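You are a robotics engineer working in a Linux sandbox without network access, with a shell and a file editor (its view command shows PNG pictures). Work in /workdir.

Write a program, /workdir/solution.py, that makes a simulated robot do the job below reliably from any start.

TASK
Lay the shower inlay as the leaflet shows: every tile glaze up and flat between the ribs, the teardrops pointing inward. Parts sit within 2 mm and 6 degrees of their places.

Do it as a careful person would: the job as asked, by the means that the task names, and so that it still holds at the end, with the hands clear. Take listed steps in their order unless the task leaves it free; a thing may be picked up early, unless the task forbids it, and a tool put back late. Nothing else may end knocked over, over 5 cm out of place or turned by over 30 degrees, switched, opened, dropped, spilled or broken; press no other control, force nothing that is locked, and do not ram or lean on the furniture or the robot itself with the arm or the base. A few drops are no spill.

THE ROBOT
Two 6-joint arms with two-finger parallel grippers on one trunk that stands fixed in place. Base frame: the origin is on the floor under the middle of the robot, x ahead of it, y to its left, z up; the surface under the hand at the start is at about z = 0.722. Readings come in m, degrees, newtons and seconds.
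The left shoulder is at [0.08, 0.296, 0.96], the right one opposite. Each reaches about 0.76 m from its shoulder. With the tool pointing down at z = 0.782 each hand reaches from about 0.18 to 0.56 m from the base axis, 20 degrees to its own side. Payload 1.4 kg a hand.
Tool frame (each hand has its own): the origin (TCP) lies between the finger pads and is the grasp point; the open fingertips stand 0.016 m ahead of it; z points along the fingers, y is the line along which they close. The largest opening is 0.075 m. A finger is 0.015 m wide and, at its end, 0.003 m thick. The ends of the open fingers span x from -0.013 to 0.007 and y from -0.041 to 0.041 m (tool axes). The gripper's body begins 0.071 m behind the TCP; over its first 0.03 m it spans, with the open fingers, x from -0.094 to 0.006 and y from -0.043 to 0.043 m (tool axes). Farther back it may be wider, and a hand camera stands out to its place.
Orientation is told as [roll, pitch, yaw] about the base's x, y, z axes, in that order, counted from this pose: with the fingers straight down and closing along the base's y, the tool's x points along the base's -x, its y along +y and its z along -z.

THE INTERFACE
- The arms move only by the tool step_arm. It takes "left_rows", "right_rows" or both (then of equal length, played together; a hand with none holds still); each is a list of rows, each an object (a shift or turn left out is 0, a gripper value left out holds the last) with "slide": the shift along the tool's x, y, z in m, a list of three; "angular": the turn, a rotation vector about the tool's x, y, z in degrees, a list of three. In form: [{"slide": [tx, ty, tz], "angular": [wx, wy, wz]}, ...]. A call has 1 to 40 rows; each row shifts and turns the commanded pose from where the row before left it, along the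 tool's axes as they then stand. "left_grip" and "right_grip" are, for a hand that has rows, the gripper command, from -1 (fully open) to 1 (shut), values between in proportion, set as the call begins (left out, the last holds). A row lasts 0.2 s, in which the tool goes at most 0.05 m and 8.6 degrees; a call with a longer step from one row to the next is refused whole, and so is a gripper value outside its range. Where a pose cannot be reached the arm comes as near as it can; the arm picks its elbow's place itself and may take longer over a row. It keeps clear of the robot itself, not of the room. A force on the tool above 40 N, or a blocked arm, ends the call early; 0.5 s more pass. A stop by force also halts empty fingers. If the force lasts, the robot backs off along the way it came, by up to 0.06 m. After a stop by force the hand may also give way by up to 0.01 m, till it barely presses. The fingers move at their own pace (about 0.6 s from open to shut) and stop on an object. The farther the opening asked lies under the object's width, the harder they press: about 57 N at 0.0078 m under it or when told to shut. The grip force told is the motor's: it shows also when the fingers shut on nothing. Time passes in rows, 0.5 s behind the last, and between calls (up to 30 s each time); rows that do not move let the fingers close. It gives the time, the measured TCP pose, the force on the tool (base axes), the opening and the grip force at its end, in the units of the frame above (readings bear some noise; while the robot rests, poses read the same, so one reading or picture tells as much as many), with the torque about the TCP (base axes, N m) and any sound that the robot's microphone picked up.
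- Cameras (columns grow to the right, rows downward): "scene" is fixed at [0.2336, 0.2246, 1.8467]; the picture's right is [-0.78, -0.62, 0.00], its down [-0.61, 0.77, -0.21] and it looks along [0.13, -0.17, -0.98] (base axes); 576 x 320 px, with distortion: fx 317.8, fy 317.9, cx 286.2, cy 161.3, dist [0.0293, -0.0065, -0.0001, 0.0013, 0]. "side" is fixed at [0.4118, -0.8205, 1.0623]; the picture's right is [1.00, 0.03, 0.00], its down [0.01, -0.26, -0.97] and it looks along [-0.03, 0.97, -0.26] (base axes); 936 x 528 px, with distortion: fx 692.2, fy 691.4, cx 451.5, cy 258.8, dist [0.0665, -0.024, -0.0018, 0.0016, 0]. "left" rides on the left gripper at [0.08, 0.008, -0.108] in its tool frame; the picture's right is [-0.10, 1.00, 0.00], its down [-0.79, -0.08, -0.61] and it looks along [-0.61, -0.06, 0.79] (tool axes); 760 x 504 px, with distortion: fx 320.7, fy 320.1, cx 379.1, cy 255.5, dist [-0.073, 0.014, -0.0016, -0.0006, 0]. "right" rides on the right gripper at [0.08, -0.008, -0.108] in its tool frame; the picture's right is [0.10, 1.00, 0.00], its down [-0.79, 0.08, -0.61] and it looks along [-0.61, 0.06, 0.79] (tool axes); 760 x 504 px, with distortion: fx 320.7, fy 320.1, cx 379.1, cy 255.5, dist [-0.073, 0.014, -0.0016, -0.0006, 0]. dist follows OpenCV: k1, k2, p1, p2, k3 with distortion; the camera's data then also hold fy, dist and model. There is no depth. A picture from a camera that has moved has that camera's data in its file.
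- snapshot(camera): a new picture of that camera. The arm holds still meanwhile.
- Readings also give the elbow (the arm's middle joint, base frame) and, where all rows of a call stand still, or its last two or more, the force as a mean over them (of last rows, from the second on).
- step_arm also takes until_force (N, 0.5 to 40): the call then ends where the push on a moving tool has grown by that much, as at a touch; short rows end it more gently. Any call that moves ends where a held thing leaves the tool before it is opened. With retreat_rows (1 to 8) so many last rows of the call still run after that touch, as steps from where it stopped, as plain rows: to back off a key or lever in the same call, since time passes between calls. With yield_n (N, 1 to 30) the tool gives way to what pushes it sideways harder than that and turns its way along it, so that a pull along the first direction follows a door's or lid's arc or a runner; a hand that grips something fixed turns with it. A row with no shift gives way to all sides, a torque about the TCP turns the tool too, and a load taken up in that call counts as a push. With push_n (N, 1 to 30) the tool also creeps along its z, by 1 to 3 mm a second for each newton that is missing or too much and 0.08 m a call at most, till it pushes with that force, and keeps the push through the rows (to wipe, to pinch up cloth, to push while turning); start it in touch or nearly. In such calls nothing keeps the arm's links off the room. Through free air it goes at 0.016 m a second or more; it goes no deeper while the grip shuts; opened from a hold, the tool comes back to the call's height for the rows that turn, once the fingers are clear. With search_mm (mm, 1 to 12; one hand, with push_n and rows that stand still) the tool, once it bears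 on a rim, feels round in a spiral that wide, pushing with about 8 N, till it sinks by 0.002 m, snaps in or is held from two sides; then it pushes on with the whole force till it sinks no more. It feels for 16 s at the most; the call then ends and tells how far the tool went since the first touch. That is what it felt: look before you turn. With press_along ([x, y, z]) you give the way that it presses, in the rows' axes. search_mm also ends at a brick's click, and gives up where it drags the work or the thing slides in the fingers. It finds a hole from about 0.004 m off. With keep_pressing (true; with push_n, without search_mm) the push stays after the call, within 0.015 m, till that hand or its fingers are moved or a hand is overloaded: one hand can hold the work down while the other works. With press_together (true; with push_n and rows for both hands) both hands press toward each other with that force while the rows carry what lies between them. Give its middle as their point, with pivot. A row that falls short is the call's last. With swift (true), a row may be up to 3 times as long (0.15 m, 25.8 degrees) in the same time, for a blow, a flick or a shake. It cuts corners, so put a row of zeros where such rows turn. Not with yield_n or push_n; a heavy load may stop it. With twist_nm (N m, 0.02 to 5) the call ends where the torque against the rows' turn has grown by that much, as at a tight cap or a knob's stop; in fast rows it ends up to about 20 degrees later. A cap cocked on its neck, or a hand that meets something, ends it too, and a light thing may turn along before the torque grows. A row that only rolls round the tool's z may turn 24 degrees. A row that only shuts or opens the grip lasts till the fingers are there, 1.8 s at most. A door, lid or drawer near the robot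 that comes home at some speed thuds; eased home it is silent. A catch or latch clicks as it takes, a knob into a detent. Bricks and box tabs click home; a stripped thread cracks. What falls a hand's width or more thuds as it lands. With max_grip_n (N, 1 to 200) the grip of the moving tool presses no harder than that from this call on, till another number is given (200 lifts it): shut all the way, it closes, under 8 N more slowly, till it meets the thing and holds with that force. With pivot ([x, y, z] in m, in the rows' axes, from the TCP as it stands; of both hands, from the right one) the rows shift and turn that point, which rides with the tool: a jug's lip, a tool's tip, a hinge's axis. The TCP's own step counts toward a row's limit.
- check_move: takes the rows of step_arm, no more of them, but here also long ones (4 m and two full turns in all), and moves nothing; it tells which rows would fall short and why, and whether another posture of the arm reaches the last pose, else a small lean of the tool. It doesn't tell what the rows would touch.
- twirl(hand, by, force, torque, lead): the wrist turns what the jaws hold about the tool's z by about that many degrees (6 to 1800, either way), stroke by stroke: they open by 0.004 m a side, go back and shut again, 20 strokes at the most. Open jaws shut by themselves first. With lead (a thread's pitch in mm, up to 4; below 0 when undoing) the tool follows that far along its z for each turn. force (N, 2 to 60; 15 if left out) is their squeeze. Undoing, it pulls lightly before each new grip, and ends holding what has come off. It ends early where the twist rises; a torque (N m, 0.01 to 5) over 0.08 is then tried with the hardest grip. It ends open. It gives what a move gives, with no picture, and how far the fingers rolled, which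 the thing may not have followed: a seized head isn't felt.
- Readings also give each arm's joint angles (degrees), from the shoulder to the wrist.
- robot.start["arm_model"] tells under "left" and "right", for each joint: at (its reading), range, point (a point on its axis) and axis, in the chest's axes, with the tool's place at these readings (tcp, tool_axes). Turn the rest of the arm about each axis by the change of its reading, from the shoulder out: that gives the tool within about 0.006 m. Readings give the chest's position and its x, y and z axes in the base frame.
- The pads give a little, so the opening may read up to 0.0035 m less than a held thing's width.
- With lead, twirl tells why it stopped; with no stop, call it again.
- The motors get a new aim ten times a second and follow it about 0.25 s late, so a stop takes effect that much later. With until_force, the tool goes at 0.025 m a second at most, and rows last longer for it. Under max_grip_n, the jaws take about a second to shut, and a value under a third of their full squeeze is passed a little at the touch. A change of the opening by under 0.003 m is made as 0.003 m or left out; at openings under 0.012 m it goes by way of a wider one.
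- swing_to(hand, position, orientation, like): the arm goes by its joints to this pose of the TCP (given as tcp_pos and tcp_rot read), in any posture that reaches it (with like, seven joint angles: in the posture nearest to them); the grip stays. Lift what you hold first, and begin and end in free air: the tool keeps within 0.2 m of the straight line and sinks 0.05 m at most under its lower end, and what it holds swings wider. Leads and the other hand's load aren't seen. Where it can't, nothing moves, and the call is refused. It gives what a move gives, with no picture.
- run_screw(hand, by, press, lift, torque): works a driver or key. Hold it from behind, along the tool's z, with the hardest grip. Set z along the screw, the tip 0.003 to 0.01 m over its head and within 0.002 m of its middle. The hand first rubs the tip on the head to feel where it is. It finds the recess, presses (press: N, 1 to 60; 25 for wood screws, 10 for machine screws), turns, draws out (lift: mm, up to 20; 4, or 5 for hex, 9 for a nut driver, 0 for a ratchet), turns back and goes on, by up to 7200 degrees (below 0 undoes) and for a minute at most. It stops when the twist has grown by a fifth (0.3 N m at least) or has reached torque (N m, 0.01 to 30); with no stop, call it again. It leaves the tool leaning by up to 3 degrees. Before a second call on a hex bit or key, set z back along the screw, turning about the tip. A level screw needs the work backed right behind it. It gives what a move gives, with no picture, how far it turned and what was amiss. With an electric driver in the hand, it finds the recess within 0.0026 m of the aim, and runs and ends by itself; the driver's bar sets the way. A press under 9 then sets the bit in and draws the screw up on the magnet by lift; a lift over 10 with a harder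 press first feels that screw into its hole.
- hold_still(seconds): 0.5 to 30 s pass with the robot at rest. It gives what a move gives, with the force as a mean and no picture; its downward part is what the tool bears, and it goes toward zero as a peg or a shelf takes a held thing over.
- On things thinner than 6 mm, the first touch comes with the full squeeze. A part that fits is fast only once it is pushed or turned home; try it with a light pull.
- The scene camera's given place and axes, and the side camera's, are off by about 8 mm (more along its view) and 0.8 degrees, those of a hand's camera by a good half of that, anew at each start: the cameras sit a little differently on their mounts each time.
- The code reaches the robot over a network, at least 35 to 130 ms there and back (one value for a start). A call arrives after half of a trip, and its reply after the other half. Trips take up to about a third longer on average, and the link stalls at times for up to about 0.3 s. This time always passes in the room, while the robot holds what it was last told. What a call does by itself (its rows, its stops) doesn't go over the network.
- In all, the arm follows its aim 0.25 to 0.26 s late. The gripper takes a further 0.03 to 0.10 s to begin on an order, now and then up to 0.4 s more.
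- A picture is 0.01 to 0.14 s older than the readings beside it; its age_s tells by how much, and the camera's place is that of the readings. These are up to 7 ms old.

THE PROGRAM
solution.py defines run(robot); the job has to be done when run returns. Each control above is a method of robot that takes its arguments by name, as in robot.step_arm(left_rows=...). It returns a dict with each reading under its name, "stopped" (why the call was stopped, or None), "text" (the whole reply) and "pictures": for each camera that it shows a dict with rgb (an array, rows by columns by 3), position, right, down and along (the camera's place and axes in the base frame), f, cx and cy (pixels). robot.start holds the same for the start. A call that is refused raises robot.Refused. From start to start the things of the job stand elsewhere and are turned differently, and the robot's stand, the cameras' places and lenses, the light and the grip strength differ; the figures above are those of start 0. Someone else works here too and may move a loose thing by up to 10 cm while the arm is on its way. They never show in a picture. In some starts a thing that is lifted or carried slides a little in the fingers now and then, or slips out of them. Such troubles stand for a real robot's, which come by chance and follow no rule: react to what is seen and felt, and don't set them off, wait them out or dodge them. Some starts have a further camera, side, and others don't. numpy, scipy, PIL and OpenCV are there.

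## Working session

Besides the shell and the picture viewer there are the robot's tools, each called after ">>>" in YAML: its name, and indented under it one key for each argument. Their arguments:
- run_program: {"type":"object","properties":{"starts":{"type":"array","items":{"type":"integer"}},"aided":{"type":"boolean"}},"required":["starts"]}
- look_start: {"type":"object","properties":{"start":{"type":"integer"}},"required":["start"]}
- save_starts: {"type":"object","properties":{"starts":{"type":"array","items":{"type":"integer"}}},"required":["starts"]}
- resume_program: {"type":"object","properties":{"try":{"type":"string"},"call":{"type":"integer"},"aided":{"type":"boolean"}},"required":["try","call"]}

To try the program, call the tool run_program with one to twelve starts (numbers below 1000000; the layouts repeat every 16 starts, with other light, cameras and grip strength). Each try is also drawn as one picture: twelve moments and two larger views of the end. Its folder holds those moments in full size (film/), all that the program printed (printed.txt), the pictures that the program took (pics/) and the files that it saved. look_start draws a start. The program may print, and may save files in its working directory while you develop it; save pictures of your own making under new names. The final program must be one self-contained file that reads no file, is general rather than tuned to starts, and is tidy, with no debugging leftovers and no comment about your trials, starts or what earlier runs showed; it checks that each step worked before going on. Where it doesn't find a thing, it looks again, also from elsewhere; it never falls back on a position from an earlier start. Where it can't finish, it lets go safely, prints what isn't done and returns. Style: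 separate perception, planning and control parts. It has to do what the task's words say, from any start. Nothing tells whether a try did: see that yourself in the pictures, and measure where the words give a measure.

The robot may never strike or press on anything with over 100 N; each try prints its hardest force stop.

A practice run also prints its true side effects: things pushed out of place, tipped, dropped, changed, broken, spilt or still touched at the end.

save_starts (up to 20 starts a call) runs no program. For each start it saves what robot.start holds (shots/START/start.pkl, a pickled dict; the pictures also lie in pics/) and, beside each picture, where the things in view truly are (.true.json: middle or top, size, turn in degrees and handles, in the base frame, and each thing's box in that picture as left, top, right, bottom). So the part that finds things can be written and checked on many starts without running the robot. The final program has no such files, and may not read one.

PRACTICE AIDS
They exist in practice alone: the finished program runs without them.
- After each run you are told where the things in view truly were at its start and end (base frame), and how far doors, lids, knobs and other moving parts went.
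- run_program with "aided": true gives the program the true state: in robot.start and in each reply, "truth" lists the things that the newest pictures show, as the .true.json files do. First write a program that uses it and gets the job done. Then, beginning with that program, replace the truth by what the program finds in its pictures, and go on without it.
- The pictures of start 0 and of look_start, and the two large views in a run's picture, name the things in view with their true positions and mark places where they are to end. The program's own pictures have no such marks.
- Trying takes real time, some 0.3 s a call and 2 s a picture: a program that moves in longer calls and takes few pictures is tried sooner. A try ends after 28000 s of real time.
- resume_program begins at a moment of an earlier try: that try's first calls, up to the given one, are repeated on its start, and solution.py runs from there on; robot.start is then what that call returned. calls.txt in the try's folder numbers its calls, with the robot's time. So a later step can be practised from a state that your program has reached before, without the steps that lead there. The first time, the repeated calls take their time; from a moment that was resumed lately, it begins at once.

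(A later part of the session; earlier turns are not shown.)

```bash
cd /workdir && cat runs/007_start13/log.txt | cut -c1-150; echo; grep -v -E "^(left|right) move True|^  (survey|cal)|^open" runs/007_start6/log.txt | cut -c1-420 | head -40; tail -4 runs/007_start0/log.txt | cut -c1-420
```

```text
left move True lag [ 0.1   0.03 -0.09  0.41 -0.54 -0.1 ] margin 22.0 4.6 None
right move True lag [-0.16  0.15 -0.01  0.38 -0.17  1.21] margin 22.0 7.6 None
open 0.0749 lag [ 0.1   0.03 -0.09  0.41 -0.64 -0.2 ]
open 0.0282 lag [ 0.07  0.13 -0.09  0.39 -0.65 -0.19]
left mount [ 0.13 -0.1   0.04 -0.03 -0.87 -1.74] 0.96564760146203
open 0.0749 lag [-0.16  0.15 -0.01  0.38 -0.07  1.21]
open 0.0282 lag [-0.16  0.15  0.09  0.48  0.33  1.31]
right mount [-0.12  0.32 -0.28  0.96 -1.58  3.93] 0.9693684516014991
left move True lag [-0.15  0.26  0.1   0.27 -0.84  0.82] margin 8.9 19.5 None
tray [np.float64(0.87), np.float64(0.87), np.float64(0.87), np.float64(0.46)] [485.8    4.24 734.4 ] [ -0.56  -4.37  -0.42 -14.71   3.07   0.29]
left move True lag [ 0.04  0.16  0.06 -0.71 -0.47  1.05] margin 22.5 24.1 None
  cal 0.87 1789 [ 0.15 -0.08 -0.27 -1.96  0.08 -1.29]
left move True lag [ 0.06  0.07 -0.33 -0.05 -0.75 -0.06] margin 22.2 30.1 None
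  cal 0.93 1705 [ 0.13 -0.75 -0.24 -2.55  1.58  0.45]
left move False lag [0. 0. 0. 0. 0. 0.] margin 29.3 31.9 None
t: 31.9
left_tcp_pos: [0.5188, 0.0227, 0.8335]
left_tcp_rot: [-19.0, -5.1, -3.0]
left_force: [-0.1, 0.1, 1.1]
left_torque: [-0.01, -0.01, 0.05]
left_gripper_width: 0.0
left_finger_force: 37.4
left_joint angles: [24.6, 77.3, 0.0, 15.4, 75.4, 74.2, 22.3]
left_elbow: [0.312, 0.1851, 1.0181]
left hand out of reach, approached as far as the arm can: row 5 (row 5: the arm can't take that pose from this 
  survey 0.05 1647 [-0.11 -0.54 -0.22 -2.48  2.13  2.86]
left move True lag [ 0.4   0.68  0.1  -1.3   0.2  -4.17] margin 17.6 37.3 None
  survey 0.83 462 [-0.4  -0.05 -0.08  0.97 -0.72 -0.07]
left move True lag [ 0.49  0.48 -0.12 -0.11  1.31 -0.85] margin 20.6 39.8 None
  survey 0.0 0 [0. 0. 0. 0. 0. 0.]
left move True lag [ 0.65  0.63  0.31 -1.14  1.73 -2.12] margin 20.3 42.1 None
  survey 0.59 22 [-0.06  0.06 -0.03 -0.12 -0.57  0.04]
left move True lag [ 0.56  0.28 -0.23  2.3   1.04 -2.37] margin 12.3 45.1 None
  survey 0.92 568 [-0.11  0.1   0.24  2.61  2.87  0.21]
left move True lag [ 0.5   0.67 -0.49  0.52  1.9   0.32] margin 16.4 51.2 None
right move True lag [ 0.05  0.19 -0.1  -1.05 -0.19 -0.31] margin 16.0 57.4 None
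tray [np.float64(0.89), np.float64(0.89), np.float64(0.39), np.float64(0.89)] [485.8    4.24 734.4 ] [ -1.45  -1.08  -0.42 -11.22  11.63   1.79]
right move True lag [-0.03 -0.19  0.05  0.34  0.56 -0.06] margin 26.8 60.8 None
  cal 0.87 1678 [ 0.05 -0.09  0.16 -1.08  1.2  -0.41]
right move True lag [-0.04  0.18  0.34 -0.22 -0.26 -1.43] margin 16.7 66.2 None
  cal 0.91 1773 [-0.35 -0.23 -0.04 -1.2   1.15 -0.71]
right move True lag [-0.12  0.31 -0.26  0.1  -0.72 -1.12] margin 18.4 72.5 None
  survey 0.7 629 [ 0.33 -0.08 -0.17 -1.58  0.64  0.79]
right move True lag [-0.09  0.08  0.18  0.83  0.16 -1.54] margin 17.1 75.0 None
  survey 0.81 405 [ 0.14  0.03 -0.11  0.79  0.04 -0.8 ]
right move True lag [ 0.02 -0.1  -0.11  0.2  -0.29 -1.17] margin 13.3 77.7 None
  survey 0.88 8 [ 0.04 -0.06  0.02  0.19  0.4   0.24]
right move True lag [0.18 0.07 0.17 1.51 0.77 1.25] margin 16.5 80.0 None
  survey 0.7 394 [ 0.4   0.01 -0.24  0.23 -2.02 -0.27]
right move True lag [-0.28 -0.06  0.35  1.7  -1.83 -0.26] margin 14.6 83.0 None
  survey 0.92 215 [ 0.   -0.26 -0.24  1.55 -1.75  0.86]
right move True lag [-0.05  0.33  0.31 -0.01  0.34 -0.92] margin 20.5 88.5 None

left mount [ 0.39 -0.32  0.07 -0.28 -3.07 -2.02] 0.9948979591836735
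right mount [-0.07  0.26  0.03 -7.11 -1.24 11.98] 1.0
tray [np.float64(0.93), np.float64(0.93), np.float64(0.49), np.float64(0.49)] [506.64 155.2  734.4 ] [-3.49 -1.56 -3.25 -6.15 14.89 -2.68]
tray [np.float64(0.76), np.float64(0.76), np.float64(0.46), np.float64(0.43)] [506.64 155.2  734.4 ] [ -3.13   4.59  -5.36   7.94  -4.38 -18.84]
right move False lag [0. 0. 0. 0. 0. 0.] margin 13.4 69.2 None
t: 69.2
left_tcp_pos: [0.3066, 0.4027, 0.9161]
left_tcp_rot: [2.0, 4.2, 20.1]
left_force: [0.5, 0.7, 0.2]
left_torque: [0.0, 0.02, 0.0]
left_gripper_width: 0.0
left_finger_force: 40.9
left_joint angles: [-21.1, 14.2, 0.0, 104.2, 65.9, 92.1, -1.0]
left_elbow: [0.1389, 0.33, 1.216]
right_tcp_pos: [0.506, 0.1364, 0.8348]
right_tcp_rot: [22.4, -24.0, 1.6]
right_force: [-2.3, -1.4, -0.5]
right_torque: 
right move False lag [0. 0. 0. 0. 0. 0.] margin 24.3 70.7 stopped in row 3 (right hand): the force on the tool passed its limit at 40 N (the readings are from after the stop); the commanded pose is now the measured one
t: 70.7
left_tcp_pos: [0.3066, 0.4026, 0.916]
left_tcp_rot: [2.0, 4.3, 20.1]
left_force: [0.5, 0.2, -0.2]
left_torque: [-0.02, 0.02, -0.01]
left_gripper_width: 0.0
left_finger_force: 40.7
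left_joint angles: [-21.1, 14.2, 0.0, 104.2, 65.9, 92.1, -1.0]
left_elbow: [0.1389, 0.33, 1.216]
right_tcp_pos: [0.487, 0.1173, 0.7995]
right_tcp_rot: [17.3, -18.2, 4.1]
right_force: [-4.8, -3.5, -3.6]
right_torq
right move False lag [0. 0. 0. 0. 0. 0.] margin 23.3 72.5 stopped in row 3 (right hand): the force on the tool passed its limit at 40 N (the readings are from after the stop); the commanded pose is now the measured one
t: 72.5
left_tcp_pos: [0.3066, 0.4025, 0.916]
left_tcp_rot: [2.0, 4.3, 20.1]
left_force: [0.6, 0.2, 0.8]
left_torque: [0.0, -0.03, -0.03]
left_gripper_width: 0.0
left_finger_force: 40.8
0.1 -45 0.8 [(np.float64(0.17), 34, "left hand would fall short: row 2 (row 2: the arm would meet the robot's body; short by 0.008 m and 0.0 degrees; no clear posture reaches the last pose from her"), (np.float64(0.19), 37, 'every row is in reach')]
0.1 -90 0.73 [(np.float64(0.19), 31, "left hand would fall short: row 2 (row 2: the arm would meet the robot's body; short by 0.014 m and 0.0 degrees; no clear posture reaches the last pose from her"), (np.float64(0.21), 34, 'every row is in reach')]
0.1 -90 0.76 [(np.float64(0.19), 32, "left hand would fall short: row 2 (row 2: the arm would meet the robot's body; short by 0.014 m and 0.0 degrees; no clear posture reaches the last pose from her"), (np.float64(0.21), 35, 'every row is in reach')]
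0.1 -90 0.8 [(np.float64(0.17), 33, "left hand would fall short: row 2 (row 2: the arm would meet the robot's body; short by 0.008 m and 0.0 degrees; no clear posture reaches the last pose from her"), (np.float64(0.19), 35, 'every row is in reach')]
```

View /workdir/runs/007_start6/film.png

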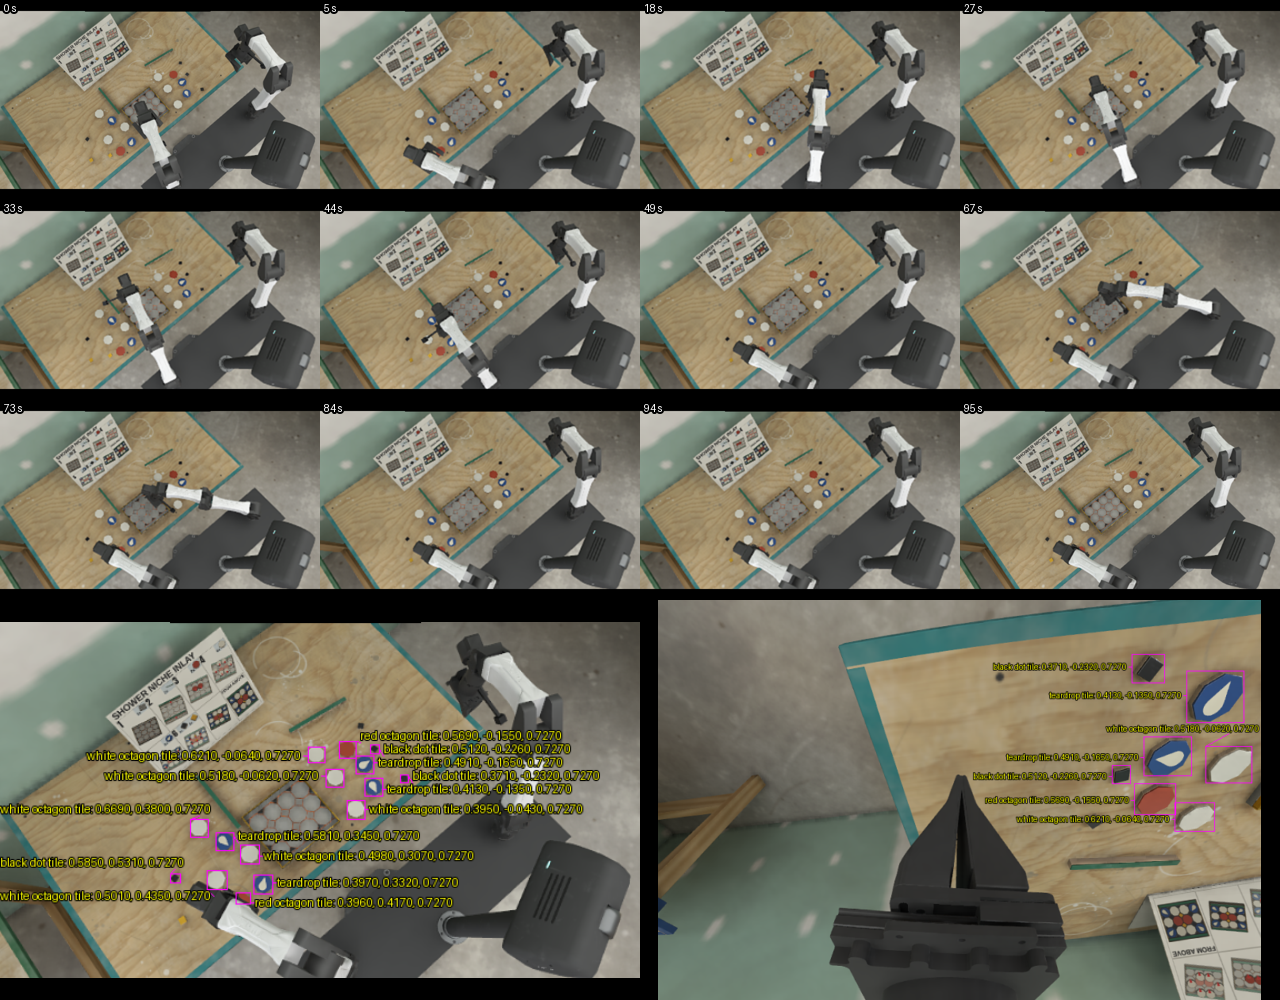

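```bash
cd /workdir && grep -E "move False|^right_joint|^right_tcp|out of reach" runs/007_start6/log.txt | cut -c1-250 | head; sed -n 28,44p runs/007_start6/calls.txt | cut -c1-330; grep -h -c "move False" runs/007*/log.txt; grep -E "^0\.[13] " runs/007_start0/log.txt | sed -E 's/np.float64//g; s/left hand would fall short: row 2 \(row 2: //; s/; no clear.*her"//' | cut -c1-150
```

```text
right move False lag [0. 0. 0. 0. 0. 0.] margin 13.4 69.2 None
right_tcp_pos: [0.506, 0.1364, 0.8348]
right_tcp_rot: [22.4, -24.0, 1.6]
right move False lag [0. 0. 0. 0. 0. 0.] margin 24.3 70.7 stopped in row 3 (right hand): the force on the tool passed its limit at 40 N (the readings are from after the stop); the commanded pose is now the measured one
right_tcp_pos: [0.487, 0.1173, 0.7995]
right_tcp_rot: [17.3, -18.2, 4.1]
right move False lag [0. 0. 0. 0. 0. 0.] margin 23.3 72.5 stopped in row 3 (right hand): the force on the tool passed its limit at 40 N (the readings are from after the stop); the commanded pose is now the measured one
right_tcp_pos: [0.4732, 0.1041, 0.7695]
right_tcp_rot: [14.3, -14.0, 6.0]
right move False lag [0. 0. 0. 0. 0. 0.] margin 8.3 74.2 stopped in row 3 (right hand): the force on the tool passed its limit at 40 N (the readings are from after the stop); the commanded pose is now the measured one
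28 44.0 s snapshot
29 49.5 s step_arm
30 57.3 s step_arm
31 57.4 s snapshot
32 60.4 s step_arm
33 60.5 s snapshot
34 67.3 s step_arm
35 67.5 s snapshot
36 69.2 s step_arm
37 69.3 s snapshot
38 70.7 s step_arm
39 70.8 s snapshot
40 72.5 s step_arm
41 72.7 s snapshot
42 74.2 s step_arm
43 74.4 s snapshot
44 75.8 s step_arm
2
1
1
0
5
2
0.3 0 0.73 [((0.25), 21, "the arm would meet the robot's body; short by 0.006 m and 0.0 degrees), ((0.27), 25, 'every row is in reach')]
0.3 0 0.76 [((0.19), 8, "the arm would meet the robot's body; short by 0.009 m and 0.0 degrees), ((0.21), 13, 'every row is in reach')]
0.3 0 0.8 [((0.21), 16, "the arm would meet the robot's body; short by 0.013 m and 0.0 degrees), ((0.23), 21, 'every row is in reach')]
0.3 -45 0.73 [((0.21), 8, "the arm would meet the robot's body; short by 0.019 m and 0.0 degrees), ((0.23), 13, 'every row is in reach')]
0.3 -45 0.76 [((0.17), 2, "the arm would meet the robot's body; short by 0.021 m and 0.0 degrees), ((0.19), 6, 'every row is in reach')]
0.3 -45 0.8 [((0.17), 6, "the arm would meet the robot's body; short by 0.008 m and 0.0 degrees), ((0.19), 10, 'every row is in reach')]
0.3 -90 0.73 [((0.19), -3, "the arm would meet the robot's body; short by 0.014 m and 0.0 degrees), ((0.21), 1, 'every row is in reach')]
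0.3 -90 0.76 [((0.19), -1, "the arm would meet the robot's body; short by 0.014 m and 0.0 degrees), ((0.21), 3, 'every row is in reach')]
0.3 -90 0.8 [((0.17), 1, "the arm would meet the robot's body; short by 0.008 m and 0.0 degrees), ((0.19), 4, 'every row is in reach')]
0.1 0 0.73 [((0.25), 39, "the arm would meet the robot's body; short by 0.004 m and 0.0 degrees), ((0.27), 43, 'every row is in reach')]
0.1 0 0.76 [((0.15), 23, "the arm would meet the robot's body; short by 0.017 m and 0.0 degrees), ((0.17), 26, 'every row is in reach')]
0.1 0 0.8 [((0.15), 26, "the arm would meet the robot's body; short by 0.017 m and 0.0 degrees), ((0.17), 29, 'every row is in reach')]
0.1 -45 0.73 [((0.21), 36, "the arm would meet the robot's body; short by 0.02 m and 0.0 degrees; no clear posture reaches the last pose from here"), 
0.1 -45 0.76 [((0.17), 31, "the arm would meet the robot's body; short by 0.021 m and 0.0 degrees), ((0.19), 34, 'every row is in reach')]
0.1 -45 0.8 [((0.17), 34, "the arm would meet the robot's body; short by 0.008 m and 0.0 degrees), ((0.19), 37, 'every row is in reach')]
0.1 -90 0.73 [((0.19), 31, "the arm would meet the robot's body; short by 0.014 m and 0.0 degrees), ((0.21), 34, 'every row is in reach')]
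0.1 -90 0.76 [((0.19), 32, "the arm would meet the robot's body; short by 0.014 m and 0.0 degrees), ((0.21), 35, 'every row is in reach')]
0.1 -90 0.8 [((0.17), 33, "the arm would meet the robot's body; short by 0.008 m and 0.0 degrees), ((0.19), 35, 'every row is in reach')]
```

```bash
cd /workdir && ls && wc -l src/*.py && cat build.py && cat src/00_head.py src/10_geometry.py src/20_models.py
```

```text
base.py
build.py
core.py
dev_survey.py
fitlib.py
geo.py
kin.py
pics
runs
shots
solution.py
src
start0
t1.py
t10.py
t11.py
t2.py
t3.py
t3b.py
t4.py
t5.py
t6.py
t7.py
t8.py
t9.py
tmp
u1.py
   56 src/00_head.py
   79 src/10_geometry.py
  119 src/20_models.py
  288 src/30_vision.py
   60 src/40_detect.py
  143 src/50_kinematics.py
   59 src/60_paths.py
   76 src/70_hand.py
  880 total
import glob,sys
parts=sorted(glob.glob('/workdir/src/[0-9]*.py'))
code=''.join(open(p).read() for p in parts).rstrip()+'\n'
open('/workdir/core.py','w').write(code)
for extra in sys.argv[1:]:
    if extra!='final': code+='\n\n'+open(extra).read()
if len(sys.argv)>1: open('/workdir/solution.py','w').write(code)
"""Lay the shower inlay: two strips, twelve octagons and six dots into a ribbed tray.

Perception fits solid models of the fingers, the tray and the tiles to the edges in the
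hand cameras' pictures. Planning picks the arm, the grasp and the way. Control steers the
fingertips by what the camera sees, and the job checks every step in a new picture.

Lengths are in metres and angles in radians. A hand's frame has its origin between the
fingertips, x away from its camera, y along the closing line and z up along the fingers.
"""
import itertools

import cv2
import numpy as np
from scipy.spatial import ConvexHull
from scipy.spatial.transform import Rotation

MM = 1e-3
DEG = np.pi / 180

TABLE = 0.722
BOARD = 12.4 * MM
FLOOR = TABLE + BOARD
PITCH = 57 * MM
RIDGE = 4.15 * MM
RIM = 9.45 * MM
INNER = np.array([102.3, 115.07]) * MM
OUTER = np.array([104.8, 117.8]) * MM
CHANNEL = 94.3 * MM

SIZES = {
    "octagon": np.array([54.0, 54.0, 10.0]) * MM,
    "dot": np.array([21.4, 21.4, 10.0]) * MM,
    "strip": np.array([227.5, 15.2, 15.7]) * MM,
}
SHAPES = {"green": "strip", "red": "octagon", "white": "octagon", "blue": "octagon",
          "black": "dot", "yellow": "dot"}
SYMMETRY = {"octagon": 8, "dot": 4, "strip": 2}
COLOURS = {
    "wood": (165, 140, 100), "board": (150, 145, 135), "rib": (165, 80, 40),
    "brass": (140, 110, 30), "biscuit": (125, 105, 88), "border": (45, 45, 45),
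    "green": (60, 110, 80), "red": (170, 62, 48), "white": (205, 200, 185),
    "blue": (42, 72, 125), "black": (45, 43, 40), "yellow": (205, 160, 45),
}
MATERIALS = list(COLOURS)

# The outline of one finger as the hand's camera sees it, with the pad at y = 0.
FINGER = np.array([[49.45, 1.76, 45.7], [13.14, -0.34, 5.1], [0.28, 0.19, 0.0],
                   [-1.21, 2.65, 0.7], [-1.37, 7.55, 28.85], [-1.52, 22.82, 65.6],
                   [-3.37, 24.27, 74.1]]) * MM
WIDEST = 75 * MM


class Trouble(Exception):
    """A step did not work; the job looks again and tries anew."""


# ======================================================================================
# Geometry
# ======================================================================================

def pose(rotation=np.eye(3), position=(0, 0, 0)):
    rotation, position = np.asarray(rotation), np.asarray(position)
    frame = np.zeros(np.broadcast_shapes(rotation.shape[:-2], position.shape[:-1]) + (4, 4))
    frame[..., :3, :3], frame[..., :3, 3], frame[..., 3, 3] = rotation, position, 1
    return frame


def shift(x=0.0, y=0.0, z=0.0):
    return pose(position=(x, y, z))


def invert(frame):
    return np.linalg.inv(frame)


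def apply(frame, points):
    return np.asarray(points) @ frame[:3, :3].T + frame[:3, 3]


def attitude(yaw, lean=0.0, roll=0.0):
    """Lean swings the fingertips away from the camera, roll swings them sideways."""
    angles = np.stack(np.broadcast_arrays(yaw, roll, np.negative(lean)), -1)
    turns = Rotation.from_euler("ZXY", angles.reshape(-1, 3)).as_matrix()
    return turns.reshape(angles.shape + (3,))


def angles_of(frame):
    yaw, roll, pitch = Rotation.from_matrix(frame[:3, :3]).as_euler("ZXY")
    return np.array([yaw, -pitch, roll])


def flat(x, y, z, yaw):
    return pose(attitude(yaw), (x, y, z))


def tilt_of(frame):
    return np.arccos(np.clip(frame[2, 2], -1, 1))


def wrap(angle, period=2 * np.pi):
    return (angle + period / 2) % period - period / 2


def displace(frame, twist):
    """Turn a frame about its own origin and shift it, both in the outer axes."""
    turn = Rotation.from_rotvec(twist[:3]).as_matrix()
    return pose(turn @ frame[:3, :3], frame[:3, 3] + twist[3:6])


def twist_between(start, end):
    turn = Rotation.from_matrix(end[:3, :3] @ start[:3, :3].T).as_rotvec()
    return np.r_[turn, end[:3, 3] - start[:3, 3]]


def norm(vectors):
    return np.linalg.norm(vectors, axis=-1)


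def unit(vectors):
    return vectors / np.maximum(norm(vectors), 1e-12)[..., None]


def rectangle(x0, x1, y0, y1):
    return np.array([[x0, y0], [x1, y0], [x1, y1], [x0, y1]])


def octagon(flats):
    angle = (np.arange(8) + 0.5) * 45 * DEG
    return np.c_[np.cos(angle), np.sin(angle)] * flats / 2 / np.cos(22.5 * DEG)


def prism(polygon, bottom, top):
    return np.array([[x, y, z] for z in (bottom, top) for x, y in polygon])


# ======================================================================================
# Perception: models of the things
# ======================================================================================

class Solid:
    """A convex piece of one material."""

    def __init__(self, corners, material, tracked=True):
        self.corners = np.asarray(corners, float)
        self.material = MATERIALS.index(material)
        hull = ConvexHull(self.corners)
        alike = np.abs(hull.equations[:, None] - hull.equations).max(-1) < 1e-6
        first, face = np.unique(alike.argmax(1), return_inverse=True)
        self.planes = hull.equations[first]
        self.edges = [(*self.corners[np.delete(triangle, k)],
                       self.planes[face[i], :3], self.planes[face[j], :3])
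                      for i, triangle in enumerate(hull.simplices)
                      for k, j in enumerate(hull.neighbors[i]) if tracked and face[i] < face[j]]


class Model:
    """Solids in one frame, with points spread along their edges."""

    SPACING = 1.25 * MM

    def __init__(self, solids):
        self.solids = solids
        rows = []
        for index, solid in enumerate(solids):
            for start, end, left, right in solid.edges:
                length = norm(end - start)
                count = int(length / self.SPACING)
                for k in range(count if length > 3 * MM else 0):
                    part = (k + 0.5) / count
                    rows.append([*(start + part * (end - start)), *(end - start) / length,
                                 *left, *right, min(part, 1 - part) * length,
                                 k - count // 2, index])
        rows = np.array(rows)
        self.points, self.tangents, self.left, self.right = np.split(rows[:, :12], 4, axis=1)
        self.to_corner = rows[:, 12]
        self.rank, self.solid = rows[:, 13:].astype(int).T


def tile_outline(shape, inset=0.0):
    x, y, _ = SIZES[shape] / 2 - inset
    return octagon(2 * x) if shape == "octagon" else rectangle(-x, x, -y, y)


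def tile_model(kind):
    """The origin is the middle of the underside; a teardrop points along x."""
    shape = SHAPES[kind]
    height = SIZES[shape][2]
    return Model([Solid(prism(tile_outline(shape), 0, height - MM), "biscuit", False),
                  Solid(prism(tile_outline(shape, 0.4 * MM), height - MM, height), kind)])


def rib(start, end):
    along = unit(np.subtract(end, start))
    side = np.array([-along[1], along[0]]) * 0.885 * MM
    section = [(-1, 0), (1, 0), (-1, 2.6 * MM), (1, 2.6 * MM), (0, RIDGE)]
    return Solid([[*(point + k * side), z] for point in (start, end) for k, z in section], "rib")


def tray_model():
    """The origin is the middle of the pockets' floor; y runs along the long side."""
    solids, seen = [], set()
    cell = octagon(PITCH)
    for i, j, k in itertools.product((-1, 0, 1), (-1.5, -0.5, 0.5, 1.5), range(8)):
        start, end = cell[[k - 1, k]] + np.array([i, j]) * PITCH
        u, v = np.round((start + end) / 2 / PITCH, 2)
        if (u, v) not in seen and abs(u) < 1.5 and abs(v) < 2:
            seen.add((u, v))
            solids.append(rib(start, end))
    u, v = INNER
    wall = 2.3 * MM
    edge = np.array([1.5, 2]) * PITCH - 1.5 * MM
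    leg = 12.8 * MM
    for s in (-1, 1):
        solids.append(rib(np.array([s * 1.5, -2]) * PITCH, np.array([s * 1.5, 2]) * PITCH))
        for bar in (rectangle(s * u, s * (u + wall), -v - wall, v + wall),
                    rectangle(-u, u, s * v, s * (v + wall))):
            solids.append(Solid(prism(bar, 0, RIM), "brass"))
        a, b = s * edge
        border = [[(a, y - leg), (a, y + leg), (a - s * leg, y)] for y in (-PITCH, 0, PITCH)]
        border += [[(x - leg, b), (x + leg, b), (x, b - s * leg)] for x in (-PITCH / 2, PITCH / 2)]
        border += [[(a, t * b), (a, t * (b - s * leg)), (a - s * leg, t * b)] for t in (-1, 1)]
        solids += [Solid(prism(triangle, 0, RIM), "border", False) for triangle in border]
    board = rectangle(-OUTER[0], OUTER[0], -OUTER[1], OUTER[1])
    return Model(solids + [Solid(prism(board, -BOARD, 0), "board", False)])


TILE_MODELS = {kind: tile_model(kind) for kind in SHAPES}
TRAY_MODEL = tray_model()


class Body:
    """A model at a pose. The spread (turn, shift) says how far a fit may move it."""

    def __init__(self, model, where, spread=None):
        self.model, self.pose, self.spread = model, where, spread
        self.in_hand = False
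        self.score, self.seen = 0.0, 0


class Tile(Body):
    def __init__(self, kind, where, spread=None):
        super().__init__(TILE_MODELS[kind], where, spread)
        self.kind, self.shape = kind, SHAPES[kind]
        self.length, self.width, self.height = SIZES[self.shape]

    def middle(self):
        return apply(self.pose, (0, 0, self.height / 2))


def spread(tilt, yaw, across, height):
    """Standard deviations, given in degrees and millimetres."""
    return np.array([tilt * DEG, tilt * DEG, yaw * DEG, across * MM, across * MM, height * MM])
```

```bash
cd /workdir && cat src/30_vision.py src/40_detect.py
```

```text
# ======================================================================================
# Perception: pictures and edge fits
# ======================================================================================

OPPONENT = np.array([[0.2, 0.2, 0.2], [0.7, -0.7, 0.0], [0.3, 0.3, -0.6]], np.float32)
TONES = np.array(list(COLOURS.values())) @ OPPONENT.T
GLAZES = [MATERIALS.index(kind) for kind in SHAPES]


def camera_pose(picture):
    u, _, vt = np.linalg.svd(np.c_[picture["right"], picture["down"], picture["along"]])
    return pose(u @ vt, picture["position"])


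def pick_pixels(image, pixels):
    pixels = pixels.astype(np.float32)
    return cv2.remap(image, pixels, None, cv2.INTER_CUBIC, borderMode=cv2.BORDER_REPLICATE)


def finger_outlines(opening):
    return [(FINGER + [0, opening / 2, 0]) * [1, side, 1] for side in (-1, 1)]


class View:
    """A hand camera's picture, with the hand's pose and how uncertain that pose is."""

    def __init__(self, picture, hand, covariance, mount, opening):
        self.rgb = np.asarray(picture["rgb"])
        self.tones = cv2.GaussianBlur(self.rgb.astype(np.float32) @ OPPONENT.T, (0, 0), 0.6)
        self.focal = np.array([picture["f"], picture.get("fy", picture["f"])])
        self.centre = np.array([picture["cx"], picture["cy"]])
        self.distortion = list(picture.get("dist", [0] * 4))[:4]
        self.hand, self.covariance = hand, covariance
        self.mount, self.opening = mount, opening
        self.free = self._beside_gripper()

    def camera(self):
        return self.hand @ self.mount

    def project(self, points):
        """Pixels of points given in the camera's frame."""
        k1, k2, p1, p2 = self.distortion
        depth = np.maximum(points[..., 2], 1e-3)
        x, y = np.clip(points[..., 0] / depth, -2, 2), np.clip(points[..., 1] / depth, -2, 2)
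        r = x * x + y * y
        gain = 1 + r * (k1 + r * k2) + 2 * (p1 * y + p2 * x)
        return np.stack([x * gain + p2 * r, y * gain + p1 * r], -1) * self.focal + self.centre

    def pixels_of(self, points):
        return self.project(apply(invert(self.camera()), points))

    def is_free(self, pixels):
        last = np.array(self.free.shape[::-1]) - 1
        index = np.clip(np.round(pixels).astype(int), 0, last)
        return self.free[index[..., 1], index[..., 0]]

    def _beside_gripper(self):
        covered = np.zeros(self.rgb.shape[:2], np.uint8)
        covered[[0, -1]] = covered[:, [0, -1]] = 1
        half = max(self.opening / 2 + 25 * MM, 45 * MM)
        body = np.array([[-4 * MM, -half, 70 * MM], [-4 * MM, half, 70 * MM],
                         [60 * MM, half, 110 * MM], [60 * MM, -half, 110 * MM]])
        for outline in finger_outlines(self.opening) + [body]:
            if outline is not body:
                outline = np.r_[outline, outline[[-1, 0]] + [50 * MM, 0, 35 * MM]]
            pixels = self.project(apply(invert(self.mount), outline))
            cv2.fillPoly(covered, [np.round(pixels).astype(np.int32)], 1)
        return cv2.dilate(covered, cv2.getStructuringElement(cv2.MORPH_ELLIPSE, (7, 7))) == 0


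def first_hits(solids, directions):
    """For rays (x, y, 1) from the camera, the index of the nearest solid, or -1."""
    order = np.argsort(directions[:, 0])
    rays = np.c_[directions[order], np.ones(len(order))]
    across = rays[:, 0].copy()
    depth, hit = np.full(len(rays), np.inf), np.full(len(rays), -1)
    for number, (solid, frame) in enumerate(solids):
        corners = apply(frame, solid.corners)
        if corners[:, 2].max() < 0.01:
            continue
        outline = corners[:, :2] / np.maximum(corners[:, 2:], 1e-3)
        low, high = outline.min(0), outline.max(0)
        first, last = np.searchsorted(across, (low[0], high[0]))
        down = rays[first:last, 1]
        near = first + np.flatnonzero((down >= low[1]) & (down <= high[1]))
        if not len(near):
            continue
        normals = solid.planes[:, :3] @ frame[:3, :3].T
        slope = normals @ rays[near].T + 1e-12
        reach = (normals @ frame[:3, 3] - solid.planes[:, 3])[:, None] / slope
        enter = np.where(slope < 0, reach, 0).max(0)
        closer = (enter < np.where(slope > 0, reach, np.inf).min(0)) & (enter < depth[near])
        depth[near[closer]], hit[near[closer]] = enter[closer], number
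    hit[order] = hit.copy()
    return hit


class Edges:
    """The points at which the fitted bodies should show an edge in a view."""

    STEP = 3.0
    PROBES = np.array([-1.6, -0.3, 0.5, 2.0])

    def __init__(self, view, fitted, others):
        bodies = list(fitted) + list(others)
        frames = [invert(view.camera()) @ body.pose for body in bodies]
        solids = [(solid, frame) for body, frame in zip(bodies, frames)
                  for solid in body.model.solids]
        first = np.cumsum([0] + [len(body.model.solids) for body in bodies])
        rows = np.concatenate([self._outline(view, body.model, frames[k], k, first[k])
                               for k, body in enumerate(fitted)])
        probes = rows[:, 6:8] + self.PROBES[:, None, None] * rows[:, 8:10] / view.focal[0]
        hit = first_hits(solids, probes.reshape(-1, 2)).reshape(4, -1)
        material = np.array([solid.material for solid, _ in solids] + [0])[hit]
        clean = ((hit[1] == rows[:, 11]) & (material[0] == material[1])
                 & (material[1] != material[2]) & (material[2] == material[3]))
        rows = rows[clean]
        self.points, self.tangents, self.outward = rows[:, :3], rows[:, 3:6], rows[:, 8:10]
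        self.owner = rows[:, 10].astype(int)
        self.inside, self.outside = material[1:3, clean]

    def _outline(self, view, model, frame, owner, first):
        sight = invert(frame)[:3, 3] - model.points
        rim = np.flatnonzero((sight * model.left).sum(1) * (sight * model.right).sum(1) < 0)
        points = apply(frame, model.points[rim])
        tangents = model.tangents[rim] @ frame[:3, :3].T
        pixels = view.project(points)
        scale = norm(view.project(points + tangents * MM) - pixels) / MM + 1e-9
        stride = np.clip(np.round(self.STEP / scale / model.SPACING), 1, 99)
        keep = ((points[:, 2] > 0.02) & view.is_free(pixels) & (model.rank[rim] % stride == 0)
                & (model.to_corner[rim] * scale > 1.8))
        rim, points, tangents = rim[keep], points[keep], tangents[keep]
        normal = np.cross(points, tangents)
        bulge = (model.left[rim] + model.right[rim]) @ frame[:3, :3].T
        outward = unit(normal[:, :2]) * np.sign((normal * bulge).sum(1))[:, None]
        return np.c_[points, tangents, points[:, :2] / points[:, 2:], outward,
                     np.full(len(rim), owner), first + model.solid[rim]]

    def place(self, frames, vectors, shifted=True):
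        """Carry each point or direction by the frame of the body that it belongs to."""
        own = np.array(frames)[self.owner]
        return np.einsum("nij,nj->ni", own[:, :3, :3], vectors) + own[:, :3, 3] * shifted


def search_edges(view, pixels, normals, contrast, reach):
    """Find a step of the given colour contrast along each normal; also say how clear it is."""
    steps = np.arange(-reach - 1.5, reach + 1.51, 0.5)
    line = pixels[:, None] + steps[:, None] * normals[:, None]
    along = (normals @ [[0, 1], [-1, 0]])[:, None]
    profile = sum(pick_pixels(view.tones, line + k * along) for k in (-1, 0, 1)) / 3
    level = np.einsum("ntc,nc->nt", profile, unit(contrast))
    fall = level[:, :-4] - level[:, 4:]
    before, here, after = fall[:, :-2], fall[:, 1:-1], fall[:, 2:]
    steps = steps[3:-3]
    merit = here * (here >= before) * (here >= after) * np.exp(-0.5 * (steps / reach) ** 2)
    best = np.arange(len(pixels)), merit.argmax(1)
    bend = np.minimum(before[best] - 2 * here[best] + after[best], -1e-6)
    offset = steps[best[1]] + np.clip(0.25 * (before[best] - after[best]) / bend, -0.5, 0.5)
    clarity = np.clip((here[best] / np.maximum(norm(contrast), 30) - 0.08) / 0.22, 0, 1)
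    return pixels + offset[:, None] * normals, clarity * (merit.max(1) > 0)


def pixel_gradient(view, points, normals):
    base = view.project(points)
    return np.stack([((view.project(points + 1e-6 * axis) - base) * normals).sum(1) * 1e6
                     for axis in np.eye(3)], 1)


def fit(view, bodies, others=(), reaches=(6, 4, 2.5, 2), hold_camera=False):
    """Move the hand and the bodies, each within its spread, till their edges meet the picture's.

    The unknowns are the hand's twist and, for each body, its twist and an offset in pixels
    that takes up the blur. Sets each body's score: the share of its edges that was found.
    """
    count = 6 + 7 * len(bodies)
    prior = np.zeros((count, count))
    prior[:6, :6] = np.eye(6) * 1e14 if hold_camera else np.linalg.inv(view.covariance)
    for k, body in enumerate(bodies):
        deviation = np.r_[np.full(6, 1e-7) if body.spread is None else body.spread, 0.2]
        block = slice(6 + 7 * k, 13 + 7 * k)
        axes = np.eye(7)
        axes[:3, :3] = axes[3:6, 3:6] = body.pose[:3, :3]
        prior[block, block] = axes @ np.diag(deviation ** -2.0) @ axes.T
        body.score, body.seen = 0.0, 0
    hand_before, poses_before = view.hand, [body.pose for body in bodies]
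    free = np.array([not body.in_hand for body in bodies])
    state, edges = np.zeros(count), None
    for turn, reach in enumerate(reaches):
        if turn % 2 == 0:
            edges = Edges(view, bodies, others)
        if len(edges.owner) < 4:
            return
        frames = [invert(view.camera()) @ body.pose for body in bodies]
        if turn % 2 == 0:
            local = edges.place(invert(frames), edges.points)
            tangents = edges.tangents
        points = edges.place(frames, local)
        pixels = view.project(points)
        normals = unit(view.project(points + 1e-5 * tangents) - pixels) @ [[0, 1], [-1, 0]]
        normals *= np.sign((normals * edges.outward).sum(1))[:, None]
        inside = TONES[edges.inside]
        glazed = np.isin(edges.inside, GLAZES)
        shown = pick_pixels(view.tones, (pixels - (reach + 1.5) * normals)[:, None])[:, 0]
        inside[glazed] = shown[glazed]
        found, clarity = search_edges(view, pixels, normals, inside - TONES[edges.outside], reach)
        for step in range(4):
            camera = view.camera()
            world = edges.place([body.pose for body in bodies], local)
            points = apply(invert(camera), world)
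            miss = ((found - view.project(points)) * normals).sum(1) - state[12::7][edges.owner]
            weight = clarity / (1 + (miss / max(0.5, 0.5 * reach * 0.6 ** step)) ** 2)
            slope = pixel_gradient(view, points, normals) @ camera[:3, :3].T
            origins = np.array([body.pose[:3, 3] for body in bodies])[edges.owner]
            by_hand = -np.c_[np.cross(world - view.hand[:3, 3], slope), slope]
            by_body = np.c_[np.cross(world - origins, slope), slope, np.ones(len(miss))]
            jacobian = np.c_[by_hand * free[edges.owner, None], by_body]
            normal, pull = prior.copy(), -prior @ state
            for k in np.unique(edges.owner):
                own = edges.owner == k
                index = np.r_[:6, 6 + 7 * k:13 + 7 * k]
                weighted = jacobian[own].T * weight[own]
                normal[np.ix_(index, index)] += weighted @ jacobian[own]
                pull[index] += weighted @ miss[own]
            state += np.linalg.solve(normal, pull)
            view.hand = displace(hand_before, state[:6])
            for k, body in enumerate(bodies):
                body.pose = displace(poses_before[k], state[6 + 7 * k:])
                if body.in_hand:
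                    body.pose = view.hand @ invert(hand_before) @ body.pose
    if not hold_camera:
        view.covariance = np.linalg.inv(normal)[:6, :6]
    for k, body in enumerate(bodies):
        own = edges.owner == k
        body.seen = own.sum()
        body.score = (clarity * (np.abs(miss) < 1))[own].sum() / max(body.seen, 1)
    return edges, pixels, miss, clarity


def finger_points(opening):
    """Points along both fingers' outlines, and the outlines' directions there."""
    points, tangents = [], []
    for side, outline in zip((-1, 1), finger_outlines(opening)):
        for start, end, count in zip(outline, outline[1:], (18, 5, 2, 10, 14)):
            part = np.arange(1, count + 1)[:, None] / (count + 1)
            points.append(start + part * (end - start))
            tangents.append(np.tile(side * (end - start), (count, 1)))
    return np.concatenate(points), unit(np.concatenate(tangents))


def find_mount(views):
    """The camera's pose on the hand, from the fingers' outlines at several openings."""
    def outline(view, frame):
        points, tangents = finger_points(view.opening)
        seen = apply(frame, points)
        pixels = view.project(seen)
        along = view.project(apply(frame, points + 1e-5 * tangents)) - pixels
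        return seen, pixels, unit(along) @ [[0, -1], [1, 0]]

    nominal = invert(views[0].mount)
    lateral, depth = np.arange(-14, 14.1, 1) * MM, np.arange(-32, 32.1, 2) * MM
    grid = np.array(list(itertools.product(lateral, lateral, depth)))
    merit = 0
    for view in views:
        seen, _, normals = outline(view, nominal)
        light = cv2.GaussianBlur(np.minimum(view.tones[..., 0], 70), (0, 0), 1.5)
        pixels = view.project(seen[::2] + grid[:, None]).astype(np.float32)
        for axis, gradient in enumerate(np.gradient(light)[::-1]):
            merit = merit + cv2.remap(gradient, pixels, None, cv2.INTER_LINEAR) @ normals[::2, axis]
    state = np.r_[0, 0, 0, grid[merit.argmax()]]
    prior = np.diag(np.r_[[0.5 * DEG] * 3, [8 * MM] * 3] ** -2.0)
    for reach in (4, 3, 3, 2, 2, 2):
        frame = displace(nominal, state)
        normal, pull, hits = prior.copy(), -prior @ state, []
        for view in views:
            seen, pixels, normals = outline(view, frame)
            darker = np.tile([-40.0, 0, 0], (len(seen), 1))
            found, clarity = search_edges(view, pixels, normals, darker, reach)
            miss = ((found - pixels) * normals).sum(1)
            slope = pixel_gradient(view, seen, normals)
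            jacobian = np.c_[np.cross(seen - frame[:3, 3], slope), slope]
            weighted = jacobian.T * 4 * clarity / (1 + (2 * miss / reach) ** 2)
            normal += weighted @ jacobian
            pull += weighted @ miss
            hits.append(clarity * (np.abs(miss) < 0.8))
        state += np.linalg.solve(normal, pull)
    return invert(displace(nominal, state)), np.mean(hits)


# ======================================================================================
# Perception: finding things
# ======================================================================================

class TopView:
    """A view redrawn as seen from above on a level plane; rows run along x, columns along y."""

    def __init__(self, view, height, step, radius=0.42):
        camera = view.camera()
        above = camera[2, 3] - height
        radius = min(radius, 2.6 * above)
        self.step, self.corner = step, camera[:2, 3] - radius
        line = np.arange(0, 2 * radius, step, dtype=np.float32) - np.float32(radius)
        x, y = np.meshgrid(line, line, indexing="ij")
        sight = np.stack([x, y, np.full_like(x, -above)], -1) @ camera[:3, :3].astype(np.float32)
        pixels = view.project(sight)
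        self.valid = view.is_free(pixels) & (sight[..., 2] > 0.02) & (np.hypot(x, y) < radius)
        self.rgb = pick_pixels(cv2.GaussianBlur(view.rgb, (0, 0), 0.8), pixels).astype(np.float32)

    def point(self, cell):
        return self.corner + np.asarray(cell) * self.step

    def cell(self, point):
        return (np.asarray(point)[..., :2] - self.corner) / self.step


def disc(diameter):
    return cv2.getStructuringElement(cv2.MORPH_ELLIPSE, (diameter, diameter))


def tray_stencil(yaw, scale, step):
    half, fine = int(0.17 / step), 4
    image = np.zeros(((2 * half + 1) * fine,) * 2, np.float32)
    for solid in TRAY_MODEL.solids:
        if solid.edges:
            cells = (solid.corners @ attitude(yaw).T)[:, 1::-1] * scale / step + half + 0.5
            cv2.fillConvexPoly(image, cv2.convexHull((cells * fine).astype(np.int32)), 1.0)
    image = cv2.resize(image, None, fx=1 / fine, fy=1 / fine, interpolation=cv2.INTER_AREA)
    image = cv2.GaussianBlur(image, (0, 0), 1.0)
    return unit((image - image.mean()).ravel()).reshape(image.shape)


def guess_trays(view):
    """Likely poses of the tray, from the thin coloured lines of its ribs and rim."""
    top = TopView(view, FLOOR + RIDGE, MM)
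    tones = top.rgb @ OPPONENT.T
    lines = cv2.morphologyEx(norm(tones[..., 1:]), cv2.MORPH_TOPHAT, disc(11))
    lines = np.minimum(lines, 30) * cv2.erode(top.valid.astype(np.uint8), disc(7))
    lines = cv2.resize(lines, None, fx=0.5, fy=0.5, interpolation=cv2.INTER_AREA)
    margin = int(0.17 / (2 * MM))
    lines = np.pad(cv2.GaussianBlur(lines, (0, 0), 1.0), margin)
    eye, guesses = view.camera()[:3, 3], []
    for yaw, scale in itertools.product(np.arange(-90, 90, 4.5) * DEG, (0.94, 1, 1.06)):
        match = cv2.matchTemplate(lines, tray_stencil(yaw, scale, 2 * MM), cv2.TM_CCORR)
        cell = np.array(np.unravel_index(match.argmax(), match.shape))
        middle = eye + (np.r_[top.point(2 * cell + 0.5), FLOOR] - eye) / scale
        guesses.append((match.max(), flat(*middle, yaw)))
    return [where for _, where in sorted(guesses, key=lambda guess: -guess[0])[:4]]
```

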